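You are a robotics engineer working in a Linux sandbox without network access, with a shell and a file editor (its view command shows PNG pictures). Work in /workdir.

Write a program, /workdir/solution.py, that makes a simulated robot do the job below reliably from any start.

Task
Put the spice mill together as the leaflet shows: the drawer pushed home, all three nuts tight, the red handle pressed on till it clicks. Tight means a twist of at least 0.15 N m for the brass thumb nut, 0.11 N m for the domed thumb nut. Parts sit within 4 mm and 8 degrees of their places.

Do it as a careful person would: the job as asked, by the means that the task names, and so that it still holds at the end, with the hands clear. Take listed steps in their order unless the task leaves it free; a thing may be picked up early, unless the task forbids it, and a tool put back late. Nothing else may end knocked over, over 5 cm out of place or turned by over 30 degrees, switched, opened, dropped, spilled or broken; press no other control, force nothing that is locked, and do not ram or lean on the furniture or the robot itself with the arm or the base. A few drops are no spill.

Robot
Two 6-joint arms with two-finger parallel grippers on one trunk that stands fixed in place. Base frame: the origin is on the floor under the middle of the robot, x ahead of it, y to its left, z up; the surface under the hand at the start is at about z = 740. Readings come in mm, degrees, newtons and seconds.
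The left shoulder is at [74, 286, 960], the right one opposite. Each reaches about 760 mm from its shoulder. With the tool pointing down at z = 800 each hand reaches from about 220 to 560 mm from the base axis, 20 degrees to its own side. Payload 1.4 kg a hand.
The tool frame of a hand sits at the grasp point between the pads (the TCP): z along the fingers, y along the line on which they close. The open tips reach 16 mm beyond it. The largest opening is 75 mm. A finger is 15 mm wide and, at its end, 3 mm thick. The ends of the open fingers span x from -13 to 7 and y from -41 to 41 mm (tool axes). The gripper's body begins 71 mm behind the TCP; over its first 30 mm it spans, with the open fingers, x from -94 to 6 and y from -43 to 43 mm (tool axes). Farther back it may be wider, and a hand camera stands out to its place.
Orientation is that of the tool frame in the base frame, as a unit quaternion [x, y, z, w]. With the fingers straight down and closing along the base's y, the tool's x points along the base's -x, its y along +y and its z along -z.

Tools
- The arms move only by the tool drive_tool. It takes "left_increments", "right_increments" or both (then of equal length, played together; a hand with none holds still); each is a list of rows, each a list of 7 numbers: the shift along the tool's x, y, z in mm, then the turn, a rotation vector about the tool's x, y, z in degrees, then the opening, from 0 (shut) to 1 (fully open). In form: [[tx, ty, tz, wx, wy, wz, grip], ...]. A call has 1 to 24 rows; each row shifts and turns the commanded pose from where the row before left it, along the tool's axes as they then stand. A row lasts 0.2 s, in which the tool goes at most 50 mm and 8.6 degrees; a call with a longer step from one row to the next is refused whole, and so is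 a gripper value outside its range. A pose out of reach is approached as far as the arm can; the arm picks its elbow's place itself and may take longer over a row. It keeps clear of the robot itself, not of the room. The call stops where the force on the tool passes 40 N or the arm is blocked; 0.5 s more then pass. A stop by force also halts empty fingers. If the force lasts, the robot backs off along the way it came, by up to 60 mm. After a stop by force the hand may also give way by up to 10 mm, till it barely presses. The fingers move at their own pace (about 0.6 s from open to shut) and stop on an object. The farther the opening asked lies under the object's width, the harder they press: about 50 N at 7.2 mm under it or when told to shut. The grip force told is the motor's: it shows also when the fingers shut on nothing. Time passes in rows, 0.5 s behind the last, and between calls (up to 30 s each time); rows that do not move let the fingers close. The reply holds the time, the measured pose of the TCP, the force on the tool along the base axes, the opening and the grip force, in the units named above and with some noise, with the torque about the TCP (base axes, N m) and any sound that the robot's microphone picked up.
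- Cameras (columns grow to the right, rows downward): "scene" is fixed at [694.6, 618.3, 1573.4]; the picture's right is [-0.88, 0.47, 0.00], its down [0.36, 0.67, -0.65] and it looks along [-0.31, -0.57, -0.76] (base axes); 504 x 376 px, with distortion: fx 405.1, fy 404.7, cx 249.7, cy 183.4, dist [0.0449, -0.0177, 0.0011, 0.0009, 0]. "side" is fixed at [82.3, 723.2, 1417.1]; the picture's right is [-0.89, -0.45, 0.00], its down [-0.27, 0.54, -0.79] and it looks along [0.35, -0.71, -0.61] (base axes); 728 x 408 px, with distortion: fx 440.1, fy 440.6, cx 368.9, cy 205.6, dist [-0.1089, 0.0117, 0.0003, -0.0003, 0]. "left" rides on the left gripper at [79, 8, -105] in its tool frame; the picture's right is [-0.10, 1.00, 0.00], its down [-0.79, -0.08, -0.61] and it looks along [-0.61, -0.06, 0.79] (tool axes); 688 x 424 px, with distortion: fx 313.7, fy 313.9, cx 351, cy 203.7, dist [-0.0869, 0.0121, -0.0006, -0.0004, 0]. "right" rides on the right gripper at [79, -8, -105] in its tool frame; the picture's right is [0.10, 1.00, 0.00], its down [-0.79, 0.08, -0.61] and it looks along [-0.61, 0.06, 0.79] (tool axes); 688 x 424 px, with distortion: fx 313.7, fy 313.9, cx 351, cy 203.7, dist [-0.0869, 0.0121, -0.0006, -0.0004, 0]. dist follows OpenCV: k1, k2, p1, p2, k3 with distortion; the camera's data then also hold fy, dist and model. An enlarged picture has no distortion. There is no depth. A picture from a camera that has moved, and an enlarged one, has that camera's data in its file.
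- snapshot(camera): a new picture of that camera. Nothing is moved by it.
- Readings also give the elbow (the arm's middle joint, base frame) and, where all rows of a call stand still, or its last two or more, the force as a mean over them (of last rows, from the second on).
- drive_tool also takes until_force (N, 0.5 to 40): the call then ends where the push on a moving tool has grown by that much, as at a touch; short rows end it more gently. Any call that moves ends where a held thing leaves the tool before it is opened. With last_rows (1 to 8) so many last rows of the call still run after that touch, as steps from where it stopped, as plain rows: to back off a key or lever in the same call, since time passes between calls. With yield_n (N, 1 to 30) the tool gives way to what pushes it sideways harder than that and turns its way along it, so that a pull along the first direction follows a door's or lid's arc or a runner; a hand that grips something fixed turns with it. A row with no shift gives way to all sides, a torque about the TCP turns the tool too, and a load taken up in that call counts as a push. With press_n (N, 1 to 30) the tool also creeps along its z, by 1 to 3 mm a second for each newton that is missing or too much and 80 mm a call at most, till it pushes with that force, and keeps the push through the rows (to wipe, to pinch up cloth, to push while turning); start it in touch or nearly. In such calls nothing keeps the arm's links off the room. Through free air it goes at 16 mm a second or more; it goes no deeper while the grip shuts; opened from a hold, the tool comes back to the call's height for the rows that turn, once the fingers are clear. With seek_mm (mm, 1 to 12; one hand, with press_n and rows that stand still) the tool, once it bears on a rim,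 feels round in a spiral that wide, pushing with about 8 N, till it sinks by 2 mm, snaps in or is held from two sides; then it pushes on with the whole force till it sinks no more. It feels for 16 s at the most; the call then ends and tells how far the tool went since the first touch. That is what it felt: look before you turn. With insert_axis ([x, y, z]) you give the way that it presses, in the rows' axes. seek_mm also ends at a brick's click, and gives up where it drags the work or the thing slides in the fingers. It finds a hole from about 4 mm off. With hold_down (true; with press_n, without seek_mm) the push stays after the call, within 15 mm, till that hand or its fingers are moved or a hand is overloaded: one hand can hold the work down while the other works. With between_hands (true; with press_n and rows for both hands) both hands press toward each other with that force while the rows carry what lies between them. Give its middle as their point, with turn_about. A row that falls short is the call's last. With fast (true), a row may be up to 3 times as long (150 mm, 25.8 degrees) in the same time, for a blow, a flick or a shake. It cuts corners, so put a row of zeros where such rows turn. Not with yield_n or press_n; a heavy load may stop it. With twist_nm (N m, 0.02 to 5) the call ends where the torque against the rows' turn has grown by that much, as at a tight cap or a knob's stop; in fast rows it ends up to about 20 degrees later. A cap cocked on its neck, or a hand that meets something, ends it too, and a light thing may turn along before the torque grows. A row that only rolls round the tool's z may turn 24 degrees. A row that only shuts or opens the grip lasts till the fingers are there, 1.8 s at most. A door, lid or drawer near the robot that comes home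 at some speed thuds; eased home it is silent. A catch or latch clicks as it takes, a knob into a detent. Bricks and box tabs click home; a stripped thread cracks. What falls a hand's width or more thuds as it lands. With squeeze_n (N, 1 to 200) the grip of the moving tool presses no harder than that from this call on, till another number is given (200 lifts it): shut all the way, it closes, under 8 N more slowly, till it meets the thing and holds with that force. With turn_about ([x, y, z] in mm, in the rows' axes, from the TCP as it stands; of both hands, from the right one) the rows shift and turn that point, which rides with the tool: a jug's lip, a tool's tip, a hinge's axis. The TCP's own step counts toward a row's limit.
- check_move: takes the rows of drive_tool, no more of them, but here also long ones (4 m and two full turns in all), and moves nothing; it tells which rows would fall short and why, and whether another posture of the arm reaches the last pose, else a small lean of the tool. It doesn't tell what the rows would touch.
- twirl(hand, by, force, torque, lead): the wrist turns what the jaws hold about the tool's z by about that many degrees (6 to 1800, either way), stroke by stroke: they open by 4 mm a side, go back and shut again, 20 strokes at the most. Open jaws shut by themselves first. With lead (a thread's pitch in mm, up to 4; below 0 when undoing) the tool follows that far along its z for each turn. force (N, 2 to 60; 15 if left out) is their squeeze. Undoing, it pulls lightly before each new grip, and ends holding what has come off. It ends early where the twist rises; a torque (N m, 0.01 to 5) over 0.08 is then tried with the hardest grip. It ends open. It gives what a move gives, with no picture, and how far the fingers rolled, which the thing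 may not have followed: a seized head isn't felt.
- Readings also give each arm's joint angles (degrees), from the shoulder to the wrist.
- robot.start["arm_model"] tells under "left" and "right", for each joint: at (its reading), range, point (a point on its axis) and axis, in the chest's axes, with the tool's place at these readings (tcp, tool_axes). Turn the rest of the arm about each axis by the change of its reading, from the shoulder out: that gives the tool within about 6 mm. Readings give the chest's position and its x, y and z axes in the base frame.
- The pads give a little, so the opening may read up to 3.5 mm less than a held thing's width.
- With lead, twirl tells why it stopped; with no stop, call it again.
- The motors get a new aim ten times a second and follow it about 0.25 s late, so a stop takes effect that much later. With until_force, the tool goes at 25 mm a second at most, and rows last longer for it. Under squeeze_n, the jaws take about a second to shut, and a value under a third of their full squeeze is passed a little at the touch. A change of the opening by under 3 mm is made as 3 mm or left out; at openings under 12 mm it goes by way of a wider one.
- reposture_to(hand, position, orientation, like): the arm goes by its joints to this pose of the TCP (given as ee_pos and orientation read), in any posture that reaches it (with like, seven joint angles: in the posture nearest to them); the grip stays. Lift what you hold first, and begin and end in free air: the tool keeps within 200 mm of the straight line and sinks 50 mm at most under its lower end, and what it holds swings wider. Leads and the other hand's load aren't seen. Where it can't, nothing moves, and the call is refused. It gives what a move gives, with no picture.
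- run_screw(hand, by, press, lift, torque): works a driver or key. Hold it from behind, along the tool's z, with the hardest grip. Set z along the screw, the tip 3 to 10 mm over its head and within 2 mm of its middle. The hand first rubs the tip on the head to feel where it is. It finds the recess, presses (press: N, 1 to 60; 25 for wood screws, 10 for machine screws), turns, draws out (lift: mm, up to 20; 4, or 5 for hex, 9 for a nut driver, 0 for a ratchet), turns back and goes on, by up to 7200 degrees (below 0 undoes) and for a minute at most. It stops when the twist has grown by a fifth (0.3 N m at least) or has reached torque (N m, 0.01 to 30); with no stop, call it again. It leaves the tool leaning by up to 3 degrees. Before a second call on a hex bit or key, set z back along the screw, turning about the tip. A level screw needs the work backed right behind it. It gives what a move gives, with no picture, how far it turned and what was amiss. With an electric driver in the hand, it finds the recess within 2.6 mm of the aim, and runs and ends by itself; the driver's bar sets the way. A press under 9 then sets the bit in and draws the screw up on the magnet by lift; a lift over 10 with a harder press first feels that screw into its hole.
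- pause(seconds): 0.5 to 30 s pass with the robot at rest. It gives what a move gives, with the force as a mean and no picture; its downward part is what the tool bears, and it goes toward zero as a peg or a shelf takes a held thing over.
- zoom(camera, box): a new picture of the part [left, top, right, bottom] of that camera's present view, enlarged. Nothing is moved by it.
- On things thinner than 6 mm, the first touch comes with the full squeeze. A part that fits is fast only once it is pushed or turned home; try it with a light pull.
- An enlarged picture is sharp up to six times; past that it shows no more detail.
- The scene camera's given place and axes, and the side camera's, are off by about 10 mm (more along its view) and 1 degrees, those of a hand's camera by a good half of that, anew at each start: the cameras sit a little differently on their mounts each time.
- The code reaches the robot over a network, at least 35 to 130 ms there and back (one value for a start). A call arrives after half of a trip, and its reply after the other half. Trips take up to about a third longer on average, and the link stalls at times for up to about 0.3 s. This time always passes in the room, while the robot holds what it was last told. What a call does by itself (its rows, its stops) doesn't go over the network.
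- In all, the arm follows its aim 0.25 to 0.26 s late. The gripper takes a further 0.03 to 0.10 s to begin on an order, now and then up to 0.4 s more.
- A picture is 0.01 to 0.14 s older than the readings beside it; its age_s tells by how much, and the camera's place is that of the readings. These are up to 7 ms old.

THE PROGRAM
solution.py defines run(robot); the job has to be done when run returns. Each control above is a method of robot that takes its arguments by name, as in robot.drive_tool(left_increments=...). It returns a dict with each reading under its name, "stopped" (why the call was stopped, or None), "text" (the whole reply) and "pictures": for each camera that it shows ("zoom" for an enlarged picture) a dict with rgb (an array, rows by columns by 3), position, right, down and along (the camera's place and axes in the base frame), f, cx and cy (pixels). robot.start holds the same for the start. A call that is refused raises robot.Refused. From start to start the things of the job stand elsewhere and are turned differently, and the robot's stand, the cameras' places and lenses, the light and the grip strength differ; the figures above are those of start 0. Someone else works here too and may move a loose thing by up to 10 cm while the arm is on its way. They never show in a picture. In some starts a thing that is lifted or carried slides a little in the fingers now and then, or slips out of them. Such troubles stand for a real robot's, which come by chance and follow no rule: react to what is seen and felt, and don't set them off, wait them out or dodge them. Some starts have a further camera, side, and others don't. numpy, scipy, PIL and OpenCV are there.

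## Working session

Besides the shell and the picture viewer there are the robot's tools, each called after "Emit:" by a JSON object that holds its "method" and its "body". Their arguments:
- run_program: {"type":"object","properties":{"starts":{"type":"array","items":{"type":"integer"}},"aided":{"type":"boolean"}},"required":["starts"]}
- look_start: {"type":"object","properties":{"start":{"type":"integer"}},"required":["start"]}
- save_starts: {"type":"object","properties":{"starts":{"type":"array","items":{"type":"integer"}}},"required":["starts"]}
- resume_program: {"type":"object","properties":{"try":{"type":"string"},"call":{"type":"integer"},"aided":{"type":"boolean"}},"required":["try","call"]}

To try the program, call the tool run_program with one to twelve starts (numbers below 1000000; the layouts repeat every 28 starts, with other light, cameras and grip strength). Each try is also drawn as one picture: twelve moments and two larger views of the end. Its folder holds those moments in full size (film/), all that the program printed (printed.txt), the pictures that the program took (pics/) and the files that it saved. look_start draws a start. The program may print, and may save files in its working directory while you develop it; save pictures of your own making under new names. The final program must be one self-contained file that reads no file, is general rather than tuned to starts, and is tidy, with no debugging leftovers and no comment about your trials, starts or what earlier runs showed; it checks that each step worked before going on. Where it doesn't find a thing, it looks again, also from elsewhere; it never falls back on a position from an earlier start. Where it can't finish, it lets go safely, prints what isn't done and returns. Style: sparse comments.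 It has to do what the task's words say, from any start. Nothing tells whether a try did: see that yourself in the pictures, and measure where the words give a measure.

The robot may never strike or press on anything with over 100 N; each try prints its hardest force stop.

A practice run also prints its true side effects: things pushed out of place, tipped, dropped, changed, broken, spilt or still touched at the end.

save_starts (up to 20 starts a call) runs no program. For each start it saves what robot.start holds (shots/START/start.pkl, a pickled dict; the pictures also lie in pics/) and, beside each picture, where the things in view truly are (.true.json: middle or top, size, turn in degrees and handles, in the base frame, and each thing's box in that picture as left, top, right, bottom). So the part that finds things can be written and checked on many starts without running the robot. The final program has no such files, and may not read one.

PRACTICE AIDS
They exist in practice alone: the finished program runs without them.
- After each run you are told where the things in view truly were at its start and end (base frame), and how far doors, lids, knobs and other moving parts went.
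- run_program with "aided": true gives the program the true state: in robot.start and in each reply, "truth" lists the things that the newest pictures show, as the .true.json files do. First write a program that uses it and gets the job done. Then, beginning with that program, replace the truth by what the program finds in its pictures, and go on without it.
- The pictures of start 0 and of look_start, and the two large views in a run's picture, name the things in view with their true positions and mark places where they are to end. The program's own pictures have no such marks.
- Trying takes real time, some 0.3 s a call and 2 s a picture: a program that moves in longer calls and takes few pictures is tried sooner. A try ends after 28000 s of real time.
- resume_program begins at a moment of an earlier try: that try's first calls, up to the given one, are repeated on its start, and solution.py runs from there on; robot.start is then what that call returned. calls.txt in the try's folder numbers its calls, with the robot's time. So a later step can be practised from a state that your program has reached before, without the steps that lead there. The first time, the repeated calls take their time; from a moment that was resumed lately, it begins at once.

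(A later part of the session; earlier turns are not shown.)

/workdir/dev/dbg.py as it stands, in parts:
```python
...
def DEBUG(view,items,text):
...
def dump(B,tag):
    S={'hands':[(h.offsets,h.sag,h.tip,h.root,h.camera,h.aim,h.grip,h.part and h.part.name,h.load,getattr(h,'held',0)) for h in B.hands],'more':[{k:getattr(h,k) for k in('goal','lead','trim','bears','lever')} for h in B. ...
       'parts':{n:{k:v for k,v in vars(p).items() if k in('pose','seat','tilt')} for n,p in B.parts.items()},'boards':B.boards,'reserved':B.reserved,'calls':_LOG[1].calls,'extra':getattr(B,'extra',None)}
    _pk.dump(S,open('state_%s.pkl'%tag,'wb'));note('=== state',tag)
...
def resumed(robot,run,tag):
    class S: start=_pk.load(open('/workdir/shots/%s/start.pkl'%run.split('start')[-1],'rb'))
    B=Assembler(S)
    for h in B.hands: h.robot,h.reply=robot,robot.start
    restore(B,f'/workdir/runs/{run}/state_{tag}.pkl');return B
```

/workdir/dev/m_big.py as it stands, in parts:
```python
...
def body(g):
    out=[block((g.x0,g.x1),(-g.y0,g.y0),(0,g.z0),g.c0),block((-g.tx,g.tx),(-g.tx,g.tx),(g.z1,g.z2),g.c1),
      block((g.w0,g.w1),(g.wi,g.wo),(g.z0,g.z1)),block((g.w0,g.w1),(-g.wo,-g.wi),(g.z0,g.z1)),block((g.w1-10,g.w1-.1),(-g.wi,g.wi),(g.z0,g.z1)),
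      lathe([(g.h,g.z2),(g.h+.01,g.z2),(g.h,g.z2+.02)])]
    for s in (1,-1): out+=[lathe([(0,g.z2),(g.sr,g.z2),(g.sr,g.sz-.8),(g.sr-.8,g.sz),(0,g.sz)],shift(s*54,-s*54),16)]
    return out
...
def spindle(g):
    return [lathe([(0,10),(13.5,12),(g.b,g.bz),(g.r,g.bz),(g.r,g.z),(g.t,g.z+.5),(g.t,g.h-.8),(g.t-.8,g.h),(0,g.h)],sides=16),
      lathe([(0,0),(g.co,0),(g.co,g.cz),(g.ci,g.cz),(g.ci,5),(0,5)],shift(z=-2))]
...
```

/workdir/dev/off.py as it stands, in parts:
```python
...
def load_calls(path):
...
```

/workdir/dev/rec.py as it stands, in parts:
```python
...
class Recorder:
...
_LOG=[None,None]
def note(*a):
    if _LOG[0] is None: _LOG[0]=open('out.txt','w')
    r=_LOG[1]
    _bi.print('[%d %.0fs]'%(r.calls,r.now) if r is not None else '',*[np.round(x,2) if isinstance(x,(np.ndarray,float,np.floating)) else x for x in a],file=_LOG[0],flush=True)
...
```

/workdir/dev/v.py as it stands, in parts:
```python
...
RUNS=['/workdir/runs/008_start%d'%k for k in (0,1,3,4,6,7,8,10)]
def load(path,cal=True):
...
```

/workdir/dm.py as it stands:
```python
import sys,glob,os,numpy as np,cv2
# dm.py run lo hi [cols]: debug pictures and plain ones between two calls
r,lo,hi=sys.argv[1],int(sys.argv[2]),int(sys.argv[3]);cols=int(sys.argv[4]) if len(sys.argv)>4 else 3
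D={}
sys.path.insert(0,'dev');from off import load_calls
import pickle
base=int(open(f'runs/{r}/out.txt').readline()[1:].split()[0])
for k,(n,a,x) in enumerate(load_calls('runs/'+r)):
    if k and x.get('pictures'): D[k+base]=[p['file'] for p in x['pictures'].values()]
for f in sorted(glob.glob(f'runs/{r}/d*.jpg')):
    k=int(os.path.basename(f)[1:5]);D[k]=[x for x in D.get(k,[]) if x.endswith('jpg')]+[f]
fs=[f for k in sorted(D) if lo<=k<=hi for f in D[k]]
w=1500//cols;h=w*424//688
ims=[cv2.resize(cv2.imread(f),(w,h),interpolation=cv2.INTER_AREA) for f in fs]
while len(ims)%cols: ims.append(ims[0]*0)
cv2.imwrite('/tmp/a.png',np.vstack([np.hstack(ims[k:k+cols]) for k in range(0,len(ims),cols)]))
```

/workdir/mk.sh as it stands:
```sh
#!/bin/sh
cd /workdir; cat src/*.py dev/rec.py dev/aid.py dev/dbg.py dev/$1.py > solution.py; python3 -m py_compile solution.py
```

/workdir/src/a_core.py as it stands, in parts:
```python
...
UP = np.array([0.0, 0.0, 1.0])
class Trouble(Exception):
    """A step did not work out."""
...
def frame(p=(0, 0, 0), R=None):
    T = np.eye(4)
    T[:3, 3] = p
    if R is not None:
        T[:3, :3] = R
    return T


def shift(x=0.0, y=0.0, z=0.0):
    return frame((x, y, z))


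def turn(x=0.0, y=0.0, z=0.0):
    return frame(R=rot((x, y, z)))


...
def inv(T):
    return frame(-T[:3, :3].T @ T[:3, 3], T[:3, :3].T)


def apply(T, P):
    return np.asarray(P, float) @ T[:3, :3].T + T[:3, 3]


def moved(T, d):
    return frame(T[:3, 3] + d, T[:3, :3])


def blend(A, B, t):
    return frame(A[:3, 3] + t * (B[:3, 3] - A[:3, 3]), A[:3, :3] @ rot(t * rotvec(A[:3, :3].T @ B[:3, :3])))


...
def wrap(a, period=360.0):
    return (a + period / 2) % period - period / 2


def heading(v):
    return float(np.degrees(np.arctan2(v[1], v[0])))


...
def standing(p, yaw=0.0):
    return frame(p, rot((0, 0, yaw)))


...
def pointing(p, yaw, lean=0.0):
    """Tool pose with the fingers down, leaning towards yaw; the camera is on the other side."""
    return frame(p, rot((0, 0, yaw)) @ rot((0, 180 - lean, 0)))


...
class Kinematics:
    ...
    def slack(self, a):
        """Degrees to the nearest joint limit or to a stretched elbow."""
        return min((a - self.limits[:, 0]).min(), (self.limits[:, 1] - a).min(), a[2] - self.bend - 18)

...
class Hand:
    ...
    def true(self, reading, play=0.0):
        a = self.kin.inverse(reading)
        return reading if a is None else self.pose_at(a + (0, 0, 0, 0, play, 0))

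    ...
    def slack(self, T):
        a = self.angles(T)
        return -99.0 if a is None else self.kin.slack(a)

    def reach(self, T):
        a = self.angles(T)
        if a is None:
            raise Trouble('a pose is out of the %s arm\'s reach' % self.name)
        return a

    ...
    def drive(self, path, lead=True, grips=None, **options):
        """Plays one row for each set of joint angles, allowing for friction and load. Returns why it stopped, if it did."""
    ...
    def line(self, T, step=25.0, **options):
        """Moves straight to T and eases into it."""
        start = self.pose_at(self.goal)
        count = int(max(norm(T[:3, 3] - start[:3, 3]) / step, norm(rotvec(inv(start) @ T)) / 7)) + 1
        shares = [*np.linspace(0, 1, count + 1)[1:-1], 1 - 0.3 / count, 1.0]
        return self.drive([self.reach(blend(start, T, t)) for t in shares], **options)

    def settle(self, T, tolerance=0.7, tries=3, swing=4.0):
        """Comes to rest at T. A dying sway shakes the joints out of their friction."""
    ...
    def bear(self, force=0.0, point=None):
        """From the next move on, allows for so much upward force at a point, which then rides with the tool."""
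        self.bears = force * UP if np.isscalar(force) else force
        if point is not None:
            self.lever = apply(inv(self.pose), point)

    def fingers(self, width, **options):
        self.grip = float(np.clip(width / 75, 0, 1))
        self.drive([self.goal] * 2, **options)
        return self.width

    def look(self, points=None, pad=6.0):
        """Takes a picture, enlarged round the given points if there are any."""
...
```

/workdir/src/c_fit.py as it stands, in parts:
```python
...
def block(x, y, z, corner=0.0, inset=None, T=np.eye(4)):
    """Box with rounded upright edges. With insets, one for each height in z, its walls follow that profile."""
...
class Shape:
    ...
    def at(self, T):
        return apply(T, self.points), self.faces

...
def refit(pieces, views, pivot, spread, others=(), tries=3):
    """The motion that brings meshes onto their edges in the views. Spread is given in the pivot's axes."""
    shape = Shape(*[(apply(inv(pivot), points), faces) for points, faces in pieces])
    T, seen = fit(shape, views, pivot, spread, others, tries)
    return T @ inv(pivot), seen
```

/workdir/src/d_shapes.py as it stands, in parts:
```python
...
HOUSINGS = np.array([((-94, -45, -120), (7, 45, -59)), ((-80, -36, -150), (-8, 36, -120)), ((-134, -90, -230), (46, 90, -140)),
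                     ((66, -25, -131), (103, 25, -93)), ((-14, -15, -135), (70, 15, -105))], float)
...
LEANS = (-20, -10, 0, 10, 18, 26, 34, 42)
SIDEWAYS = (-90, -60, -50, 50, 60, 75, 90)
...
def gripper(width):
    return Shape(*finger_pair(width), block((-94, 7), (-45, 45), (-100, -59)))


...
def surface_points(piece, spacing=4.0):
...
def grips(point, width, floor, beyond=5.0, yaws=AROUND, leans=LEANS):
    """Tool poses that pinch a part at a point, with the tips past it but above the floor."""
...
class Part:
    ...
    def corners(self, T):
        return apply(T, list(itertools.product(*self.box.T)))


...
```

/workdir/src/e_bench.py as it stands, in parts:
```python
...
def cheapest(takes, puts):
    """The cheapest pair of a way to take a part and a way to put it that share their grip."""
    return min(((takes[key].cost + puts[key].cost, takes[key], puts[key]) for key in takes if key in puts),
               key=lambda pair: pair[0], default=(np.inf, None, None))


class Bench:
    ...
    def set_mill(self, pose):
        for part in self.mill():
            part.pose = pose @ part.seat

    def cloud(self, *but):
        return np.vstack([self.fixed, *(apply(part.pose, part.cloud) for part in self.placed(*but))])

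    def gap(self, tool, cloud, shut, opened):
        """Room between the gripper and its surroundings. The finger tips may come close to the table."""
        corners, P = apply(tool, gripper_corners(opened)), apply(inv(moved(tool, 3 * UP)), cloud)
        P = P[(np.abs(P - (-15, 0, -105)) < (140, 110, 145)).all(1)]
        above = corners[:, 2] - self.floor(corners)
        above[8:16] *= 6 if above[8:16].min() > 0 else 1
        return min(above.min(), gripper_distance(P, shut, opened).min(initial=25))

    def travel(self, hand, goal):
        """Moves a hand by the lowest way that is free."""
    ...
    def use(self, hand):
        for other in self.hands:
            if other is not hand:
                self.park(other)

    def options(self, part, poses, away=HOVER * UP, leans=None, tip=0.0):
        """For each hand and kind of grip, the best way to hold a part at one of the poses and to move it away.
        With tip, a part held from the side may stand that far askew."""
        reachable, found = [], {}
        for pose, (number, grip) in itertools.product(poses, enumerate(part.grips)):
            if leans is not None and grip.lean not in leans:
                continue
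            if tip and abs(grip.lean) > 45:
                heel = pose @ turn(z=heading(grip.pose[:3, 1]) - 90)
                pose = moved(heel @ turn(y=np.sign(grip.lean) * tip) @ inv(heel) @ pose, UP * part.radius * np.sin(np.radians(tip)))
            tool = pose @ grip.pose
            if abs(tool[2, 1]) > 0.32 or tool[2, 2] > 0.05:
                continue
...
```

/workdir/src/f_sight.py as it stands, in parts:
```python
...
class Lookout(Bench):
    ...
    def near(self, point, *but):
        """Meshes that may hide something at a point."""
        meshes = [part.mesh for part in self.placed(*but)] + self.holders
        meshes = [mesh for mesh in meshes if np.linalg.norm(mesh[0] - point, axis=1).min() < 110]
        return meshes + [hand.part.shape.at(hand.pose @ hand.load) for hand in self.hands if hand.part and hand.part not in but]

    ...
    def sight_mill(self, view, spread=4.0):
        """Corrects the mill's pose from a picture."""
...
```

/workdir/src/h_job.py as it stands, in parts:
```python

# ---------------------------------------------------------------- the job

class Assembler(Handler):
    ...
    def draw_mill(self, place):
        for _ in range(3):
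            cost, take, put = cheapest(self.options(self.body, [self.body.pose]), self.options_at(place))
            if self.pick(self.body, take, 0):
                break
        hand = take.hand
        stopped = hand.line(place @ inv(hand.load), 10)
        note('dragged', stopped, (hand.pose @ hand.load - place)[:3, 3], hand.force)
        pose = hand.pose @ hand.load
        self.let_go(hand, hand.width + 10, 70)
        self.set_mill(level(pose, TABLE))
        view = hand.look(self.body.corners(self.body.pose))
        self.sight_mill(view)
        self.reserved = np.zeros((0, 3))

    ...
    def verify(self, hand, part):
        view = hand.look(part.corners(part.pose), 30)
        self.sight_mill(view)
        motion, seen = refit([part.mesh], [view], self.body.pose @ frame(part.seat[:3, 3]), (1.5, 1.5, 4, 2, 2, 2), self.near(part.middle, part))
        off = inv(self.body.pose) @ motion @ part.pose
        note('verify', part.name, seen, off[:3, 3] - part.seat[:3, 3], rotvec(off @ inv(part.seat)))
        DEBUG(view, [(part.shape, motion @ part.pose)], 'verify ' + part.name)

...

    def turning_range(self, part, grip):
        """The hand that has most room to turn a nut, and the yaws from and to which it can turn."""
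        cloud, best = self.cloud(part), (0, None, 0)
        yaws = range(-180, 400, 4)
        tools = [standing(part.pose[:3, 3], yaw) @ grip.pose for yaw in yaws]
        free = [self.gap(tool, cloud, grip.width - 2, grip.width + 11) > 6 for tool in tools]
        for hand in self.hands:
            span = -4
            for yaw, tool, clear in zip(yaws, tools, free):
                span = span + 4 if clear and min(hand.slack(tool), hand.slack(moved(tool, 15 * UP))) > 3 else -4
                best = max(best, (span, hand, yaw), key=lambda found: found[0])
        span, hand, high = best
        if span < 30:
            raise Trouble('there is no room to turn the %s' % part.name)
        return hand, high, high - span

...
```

View /tmp/a.png

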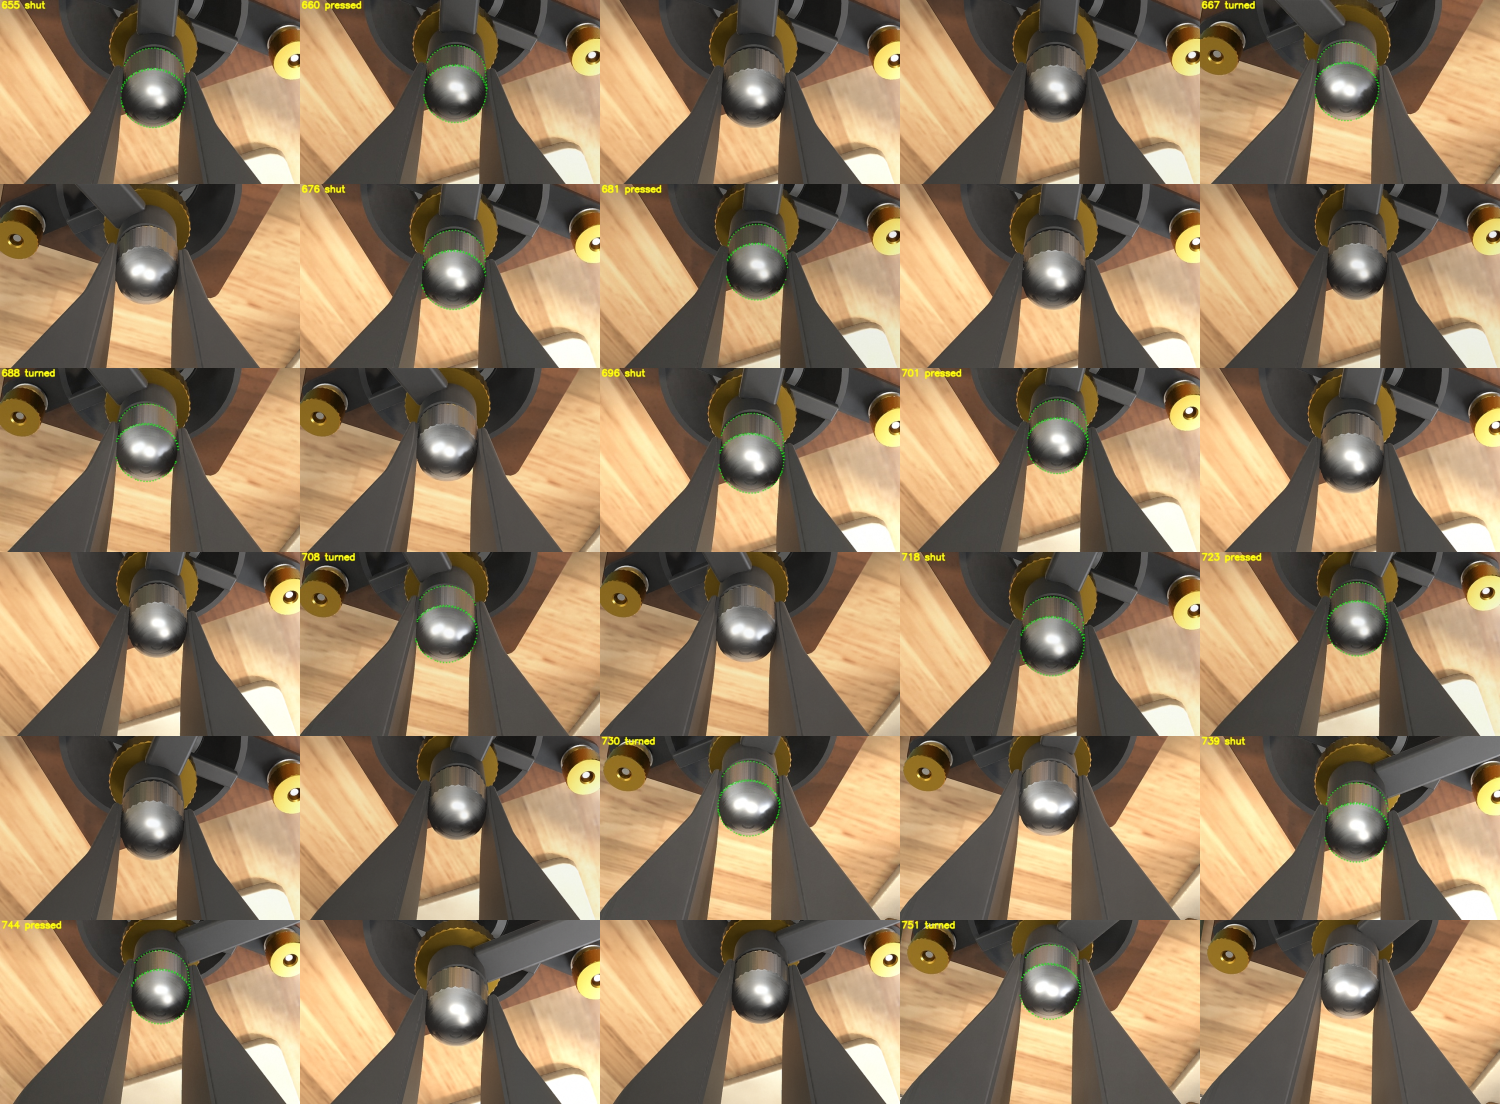

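```bash
cd /workdir; python3 - <<'E'
import json,glob,numpy as np
for s in range(14):
    T={}
    for f in glob.glob(f'shots/{s}/pics/*.true.json'):
        for t in json.load(open(f))['things']: T[t['name']]=t
    c=(np.array(T['green parts board']['centre'])+T['cream parts board']['centre'])/2
    print(s,c[:2],T['wooden mill body']['centre'][:2],T['wooden mill body']['yaw']+90,end=' | ')
E
```

```text
0 [489. -60.] [534.0, -60.0] 0.0 | 1 [ 540. -107.] [573.0, -106.0] -4.0 | 2 [ 439. -160.] [480.0, -154.0] 0.0 | 3 [ 439.5 -101.5] [484.0, -110.0] 0.0 | 4 [388.5  -8.5] [440.0, -21.0] -16.0 | 5 [ 441.5 -103.5] [508.0, -93.0] -4.0 | 6 [ 439. -210.] [452.0, -216.0] 28.0 | 7 [ 534.5 -108. ] [596.0, -133.0] -1.0 | 8 [392.  -57.5] [423.0, -34.0] 1.0 | 9 [489. -60.] [524.0, -66.0] 0.0 | 10 [ 479.5 -208.5] [538.0, -240.0] 7.0 | 11 [ 490.  -206.5] [524.0, -196.0] -6.0 | 12 [429.5  -7.5] [487.0, -19.0] 7.0 | 13 [ 487.5 -160. ] [552.0, -146.0] -11.0 | 
```

```bash
cd /workdir/dev; cat > y4.py <<'E'
from v import *
for run in RUNS:
    C=load_calls(run)
    print(run[-7:],[max(r.get(h+'_finger_force',0) for n,a,r in C) for h in('left','right')])
C=load_calls('/workdir/runs/024_start1');print(sorted({round(r.get('right_finger_force',0)) for n,a,r in C}));print(C[20][2]['text'])
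E
python3 y4.py
```

```text
_start0 [38.4, 38.8]
_start1 [45.5, 45.5]
_start3 [40.0, 39.9]
_start4 [39.5, 36.0]
_start6 [38.4, 41.9]
_start7 [44.6, 44.7]
_start8 [43.3, 43.5]
start10 [42.8, 38.7]
[0, 58, 59, 60]
time: 1328.8
left_ee_pos: [246.3, 440.0, 988.2]
left_orientation: [-0.191, 0.981, -0.022, -0.001]
left_contact_force: [-0.7, -0.1, 0.5]
left_ft_torque: [-0.02, 0.01, 0.01]
left_grip_width: 33.8
left_finger_force: 0.1
left_joint angles: [-36.0, 1.9, 0.0, 101.0, 78.3, 87.7, -14.0]
left_elbow: [82.9, 316.9, 1224.0]
right_ee_pos: [428.8, -156.5, 924.4]
right_orientation: [-0.151, 0.988, 0.01, 0.027]
right_contact_force: [2.5, 0.2, 5.9]
right_ft_torque: [-0.07, 0.05, 0.01]
right_grip_width: 20.8
right_finger_force: 58.9
right_joint angles: [20.7, 35.5, 0.0, 70.1, 71.0, 89.5, 3.4]
right_elbow: [221.7, -239.0, 1175.0]
right joints allow a turn about the tool's z of: [120.0, -120.0]
chest position: [-0.2, -0.0, 960.0]
chest axes: [[1.0, 0.0, 0.0001], [0.0, 1.0, 0.0], [-0.0001, 0.0, 1.0]]
```

```bash
cd /workdir; python3 - <<'E'
s=open('src/h_job.py').read()
s=s[:s.index('    def turning_range')]
s=s.replace('''# ---------------------------------------------------------------- the job
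''','''# ---------------------------------------------------------------- turning nuts

class Strokes:
    """A hand's way of turning a nut: its grip and the yaws between which it goes to and fro."""

    def __init__(self, bench, hand, seat, grip, high, span):
        self.bench, self.hand, self.seat, self.grip, self.high, self.span = bench, hand, seat, grip, high, span
        self.opened = (grip.width + 11) / 75

    def tool(self, turned):
        return standing(apply(self.bench.body.pose, self.seat), self.high - turned) @ self.grip.pose

    @property
    def turned(self):
        return wrap(self.high + 90 - heading(self.hand.pose[:3, 1]) - 150) + 150

    def arc(self, start, end, step):
        return [self.hand.reach(self.tool(turned)) for turned in np.linspace(start, end, int(abs(end - start) / step) + 2)[1:]]

    def forward(self, end, press=0.0, **options):
        self.hand.fingers(0)
        self.hand.bear(press, self.tool(0)[:3, 3])
        return self.hand.drive(self.arc(0, 0, 1) * 2 * (press > 0) + self.arc(0, end, 8.2), **options)

    def twist_at(self, turned):
        """Turns on to a place and tells the twist (N m) that holds the hand back."""
        self.hand.drive(self.arc(turned, turned, 1) * 3)
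        return (turned - self.turned - 0.3) / 8

    def release(self, then=()):
        pressed = 3 * self.hand.bears.any()
        self.hand.bear()
        path = self.arc(self.turned, self.turned, 1) * (pressed + 3) + list(then)
        self.hand.drive(path, grips=[0] * pressed + [self.opened] * (len(path) - pressed), fast=True)

    def back(self):
        self.release(self.arc(self.turned, 0, 19) + self.arc(0, 0, 1) * 2)


# ---------------------------------------------------------------- the job
''')
s+='''    def strokes(self, part, seat, hands, leans, enough=360):
        """The way of turning a nut that has most room."""
        cloud, best = self.cloud(part), (0, None)
        yaws = range(-180, 400, 4)
        for grip in part.grips[:len(LEANS + SIDEWAYS)]:
            if grip.lean not in leans:
                continue
            tools = [standing(apply(self.body.pose, seat), yaw) @ grip.pose for yaw in yaws]
            for hand in hands:
                rooms = []
                for yaw, tool in zip(yaws, tools):
                    room = min(hand.slack(tool), hand.slack(moved(tool, 25 * UP))) + 3
                    room = min(room, self.gap(tool, cloud, grip.width - 2, grip.width + 11)) if room > 6 else 0
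                    rooms = (rooms + [room])[-enough // 4 - 1:] if room > 6 else []
                    span = 4 * len(rooms) - 4
                    if span > 0 and (merit := span + (np.mean(rooms) - abs(grip.lean) / 30) / 8) > best[0]:
                        best = (merit, Strokes(self, hand, seat, grip, yaw, span))
        if best[0] < 28:
            raise Trouble('there is no room to turn the %s' % part.name)
        note('strokes', best[1].hand.name, best[1].grip.lean, best[1].high, best[1].span)
        return best[1]

    def straddle(self, part, strokes):
        """Brings the open fingers to both sides of a nut."""
        hand = strokes.hand
        hand.grip = strokes.opened
        self.travel(hand, moved(strokes.tool(0), 25 * UP))
        self.verify(hand, part)
        hand.line(strokes.tool(0), 8)
        hand.settle(strokes.tool(0), 1.2, 1, 2.5)

    def hold_crank(self, force):
        """Takes the crank by its pin, brings it round to its place and bears down on it, so that it binds the spindle."""
        crank = self.parts['crank']
        right = self.hands[1]
        pinch = grips((88, 0, 11), 5.8, 6, 6, leans=(0, 10, 18, 26))
        home = self.body.pose @ shift(z=147) @ turn(z=-90) @ shift(11) @ turn(y=3) @ shift(-11)
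        takes, puts = (self.options(crank, [pose], 25 * UP, grips=pinch) for pose in (crank.pose, home))
        takes = {key: o._replace(cost=o.cost - 2 * (o.tool[:3, 3] - self.body.pose[:3, 3]) @ (o.tool[:3, 0] + o.tool[:3, 2]) / -88) for key, o in takes.items() if o.hand is right}
        cost, take, put = cheapest(takes, puts)
        note('hold', take.grip.lean, heading(take.tool[:3, 1]) - 90, take.cost)
        self.use(right)
        right.grip = 20 / 75
        self.travel(right, moved(take.tool, 30 * UP))
        self.sight_crank(right)
        tool = crank.pose @ take.grip.pose
        right.line(moved(tool, 8 * UP), 8)
        right.line(tool, 4)
        right.settle(tool, 1, 1, 2.5)
        right.fingers(0)
        note('pinched', right.width, (inv(tool) @ right.pose)[:3, 3])
        right.drive([right.reach(blend(crank.pose, home, t) @ take.grip.pose) for t in np.linspace(0, 1, 8)])
        crank.pose, crank.seat = home, inv(self.body.pose) @ home
        for share in (0.3, 0.65, 1):
            right.bear(force * share, apply(home, (88, 0, 5)))
            right.drive([right.goal] * 2)
        note('held', (inv(put.tool) @ right.pose)[:3, 3], right.force)
        self.blocked = np.vstack([apply(right.pose, surface_points(block(*box.T), 8)) for box in HOUSINGS] + [surface_points(gripper(6).at(right.pose))])

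    def sight_crank(self, hand):
        """Finds which way the crank points."""
        crank = self.parts['crank']
        view = hand.look(np.r_[crank.corners(crank.pose), self.body.corners(self.body.pose)], 15)
        self.sight_mill(view)
        axis, others = self.body.pose @ shift(z=150), self.near(crank.middle, crank)
        found = []
        for yaw in range(-60, 31, 10):
            pose = axis @ turn(z=yaw) @ inv(axis) @ crank.pose
            motion, seen = refit([crank.shape.at(pose)], [view], frame(axis[:3, 3], pose[:3, :3]), (0.5, 0.5, 0.7, 1, 1.5, 4), others, 1)
            found.append((seen, motion @ pose))
        seen, crank.pose = max(found, key=lambda f: f[0])
        crank.seat = inv(self.body.pose) @ crank.pose
        note('crank', seen, heading(crank.seat[:3, 0]), crank.seat[:3, 3], crank.seat[2, 0], np.array([f[0] for f in found]))
        DEBUG(view, [(crank.shape, crank.pose)], 'crank')
'''
open('src/h_job.py','w').write(s)
s=open('src/e_bench.py').read()
s=s.replace("leans=None, tip=0.0):","leans=None, tip=0.0, grips=None):").replace("enumerate(part.grips)","enumerate(grips or part.grips)")
s=s.replace("self.reserved = np.zeros((0, 3))","self.reserved = self.blocked = np.zeros((0, 3))").replace("np.vstack([self.fixed, *(apply","np.vstack([self.fixed, self.blocked, *(apply")
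open('src/e_bench.py','w').write(s)
E
cat > dev/r2.py <<'E'
def run(robot):
    robot=_LOG[1]=Recorder(robot)
    B=resumed(robot,'022_start1','dome');part=B.parts['domed nut'];left,hand=B.hands;_LOG[1].calls=649
    try:
        part.seat=shift(z=163.3);B.set_mill(B.body.pose);hand.bear(0)
        hand.line(B.body.pose@shift(z=184)@pointing((0,0,0),60),20);hand.line(moved(hand.pose,25*UP))
        B.hold_crank(10)
        S=B.strokes(part,(0,0,164.8),[left],(0,10,18,26,34,42,50,60),40)
        B.straddle(part,S);dump(B,'straddled')
        def tell():
            left.look(part.corners(part.pose),60)
            T={t['name'][:6]:t for t in robot.truth}
            note('rel',wrap(T['domed ']['yaw']-T['burr s']['yaw']),[(n,t['centre'],t['yaw'],t['tilt']) for n,t in T.items() if n in ('iron c','burr s','wooden')],left.width)
        for P in (10,14,18,22):
            hand.bear(P);hand.drive([hand.goal]*3)
            S.forward(0);L=[];Q=[]
            for a in range(5,S.span+1,5): L.append(S.twist_at(a));Q.append(left.reply['left_ft_torque'][2])
            note('P',P,hand.force,np.array(L),np.array(Q),left.force)
            S.back();tell()
    except Exception:
        import traceback;note(traceback.format_exc())
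E
./mk.sh r2
```

```text
(no output)
```

Emit:
{"method": "resume_program", "body": {"try": "022_start1", "call": 649, "aided": true}}

```text
start 1: the program ran to its end; ended at 1326 s after 12 calls; force stops 0; side effects: none; picture: runs/025_start1/film.png
truly, at the start (base frame, mm): wooden mill body middle [573.0, -106.0, 790.0], turned -94.0 degrees; mill drawer middle [420.0, -442.0, 771.0], turned -24.0 degrees; ring burr middle [512.0, 47.0, 764.0], turned -117.0 degrees; burr spindle middle [642.0, 88.0, 814.0], turned -89.0 degrees; iron hopper middle [554.0, 312.0, 775.0], turned 74.0 degrees; washer middle [431.0, 170.0, 759.0], turned -89.0 degrees; washer middle [430.0, 230.0, 759.0], turned -89.0 degrees; white spacer middle [629.0, -307.0, 756.0], turned -85.0 degrees; brass setting wheel middle [440.0, -185.0, 744.0], turned -118.0 degrees; iron crank middle [564.0, -357.0, 771.0], turned -90.0 degrees; brass thumb nut middle [596.0, 108.0, 760.0], turned -84.0 degrees; brass thumb nut middle [473.0, 128.0, 760.0], turned 96.0 degrees; domed thumb nut middle [376.0, -210.0, 751.0], turned 1.0 degrees; red crank handle middle [408.0, -327.0, 763.0], turned 44.0 degrees; green parts board middle [539.0, -405.0, 749.0], turned -90.0 degrees; cream parts board middle [541.0, 191.0, 760.0], turned -89.0 degrees
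truly, at the end (base frame, mm): wooden mill body middle [428.0, -162.0, 790.0], turned -90.0 degrees; mill drawer middle [401.0, -162.0, 773.0], turned -90.0 degrees; ring burr middle [427.0, -162.0, 814.0], turned -134.0 degrees; iron hopper middle [428.0, -162.0, 841.0], turned -45.0 degrees; washer middle [482.0, -215.0, 821.0], turned -90.0 degrees; brass setting wheel middle [428.0, -163.0, 883.0], turned -142.0 degrees; iron crank middle [403.0, -198.0, 897.0], turned -125.0 degrees; brass thumb nut middle [373.0, -108.0, 833.0], turned -26.0 degrees; brass thumb nut middle [481.0, -216.0, 833.0], turned 47.0 degrees; domed thumb nut middle [428.0, -164.0, 915.0], turned 112.0 degrees; red crank handle middle [408.0, -327.0, 763.0], turned 44.0 degrees; green parts board middle [539.0, -405.0, 749.0], turned -90.0 degrees; leaflet middle [839.0, -93.0, 873.0], turned -93.0 degrees
```

```bash
cd /workdir; sed -i 's/^base=int.*/base=int(sys.argv[5]) if len(sys.argv)>5 else None/; s/    if k and x.get/    if base is not None and k and x.get/' dm.py; R=$(ls runs | tail -1); cut -c1-220 runs/$R/out.txt; python3 dm.py $R 0 2000 3 649
```

```text
[651 1306s] hold 10 -91.74 -4.44
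[653 1312s] mill 0.55 [ 0.14 -2.06  0.31] [ 0.13  0.12 -0.35]
[653 1312s] crank 0.85 -116.78 [ -0.35   0.36 146.71] -0.03 [0.05 0.04 0.8  0.82 0.84 0.85 0.19 0.08 0.04 0.07]
[654 1315s] >> drive_tool right hand out of reach, approached as far as the arm can: row 6 (row 6: joint 6 at its end (1 is at the shoulder); short by 4.0 mm and 3.0 degrees)
[657 1320s] pinched 0.0 [-1.25  2.49  0.76]
[661 1326s] held [ -0.73 -12.32  20.2 ] [-0.8 -0.5 -0.2]
[661 1326s] Traceback (most recent call last):
  File "solution.py", line 1576, in run
    S=B.strokes(part,(0,0,164.8),[left],(0,10,18,26,34,42,50,60),40)
  File "solution.py", line 1425, in strokes
    raise Trouble('there is no room to turn the %s' % part.name)
<run_path>.Trouble: there is no room to turn the domed nut
```

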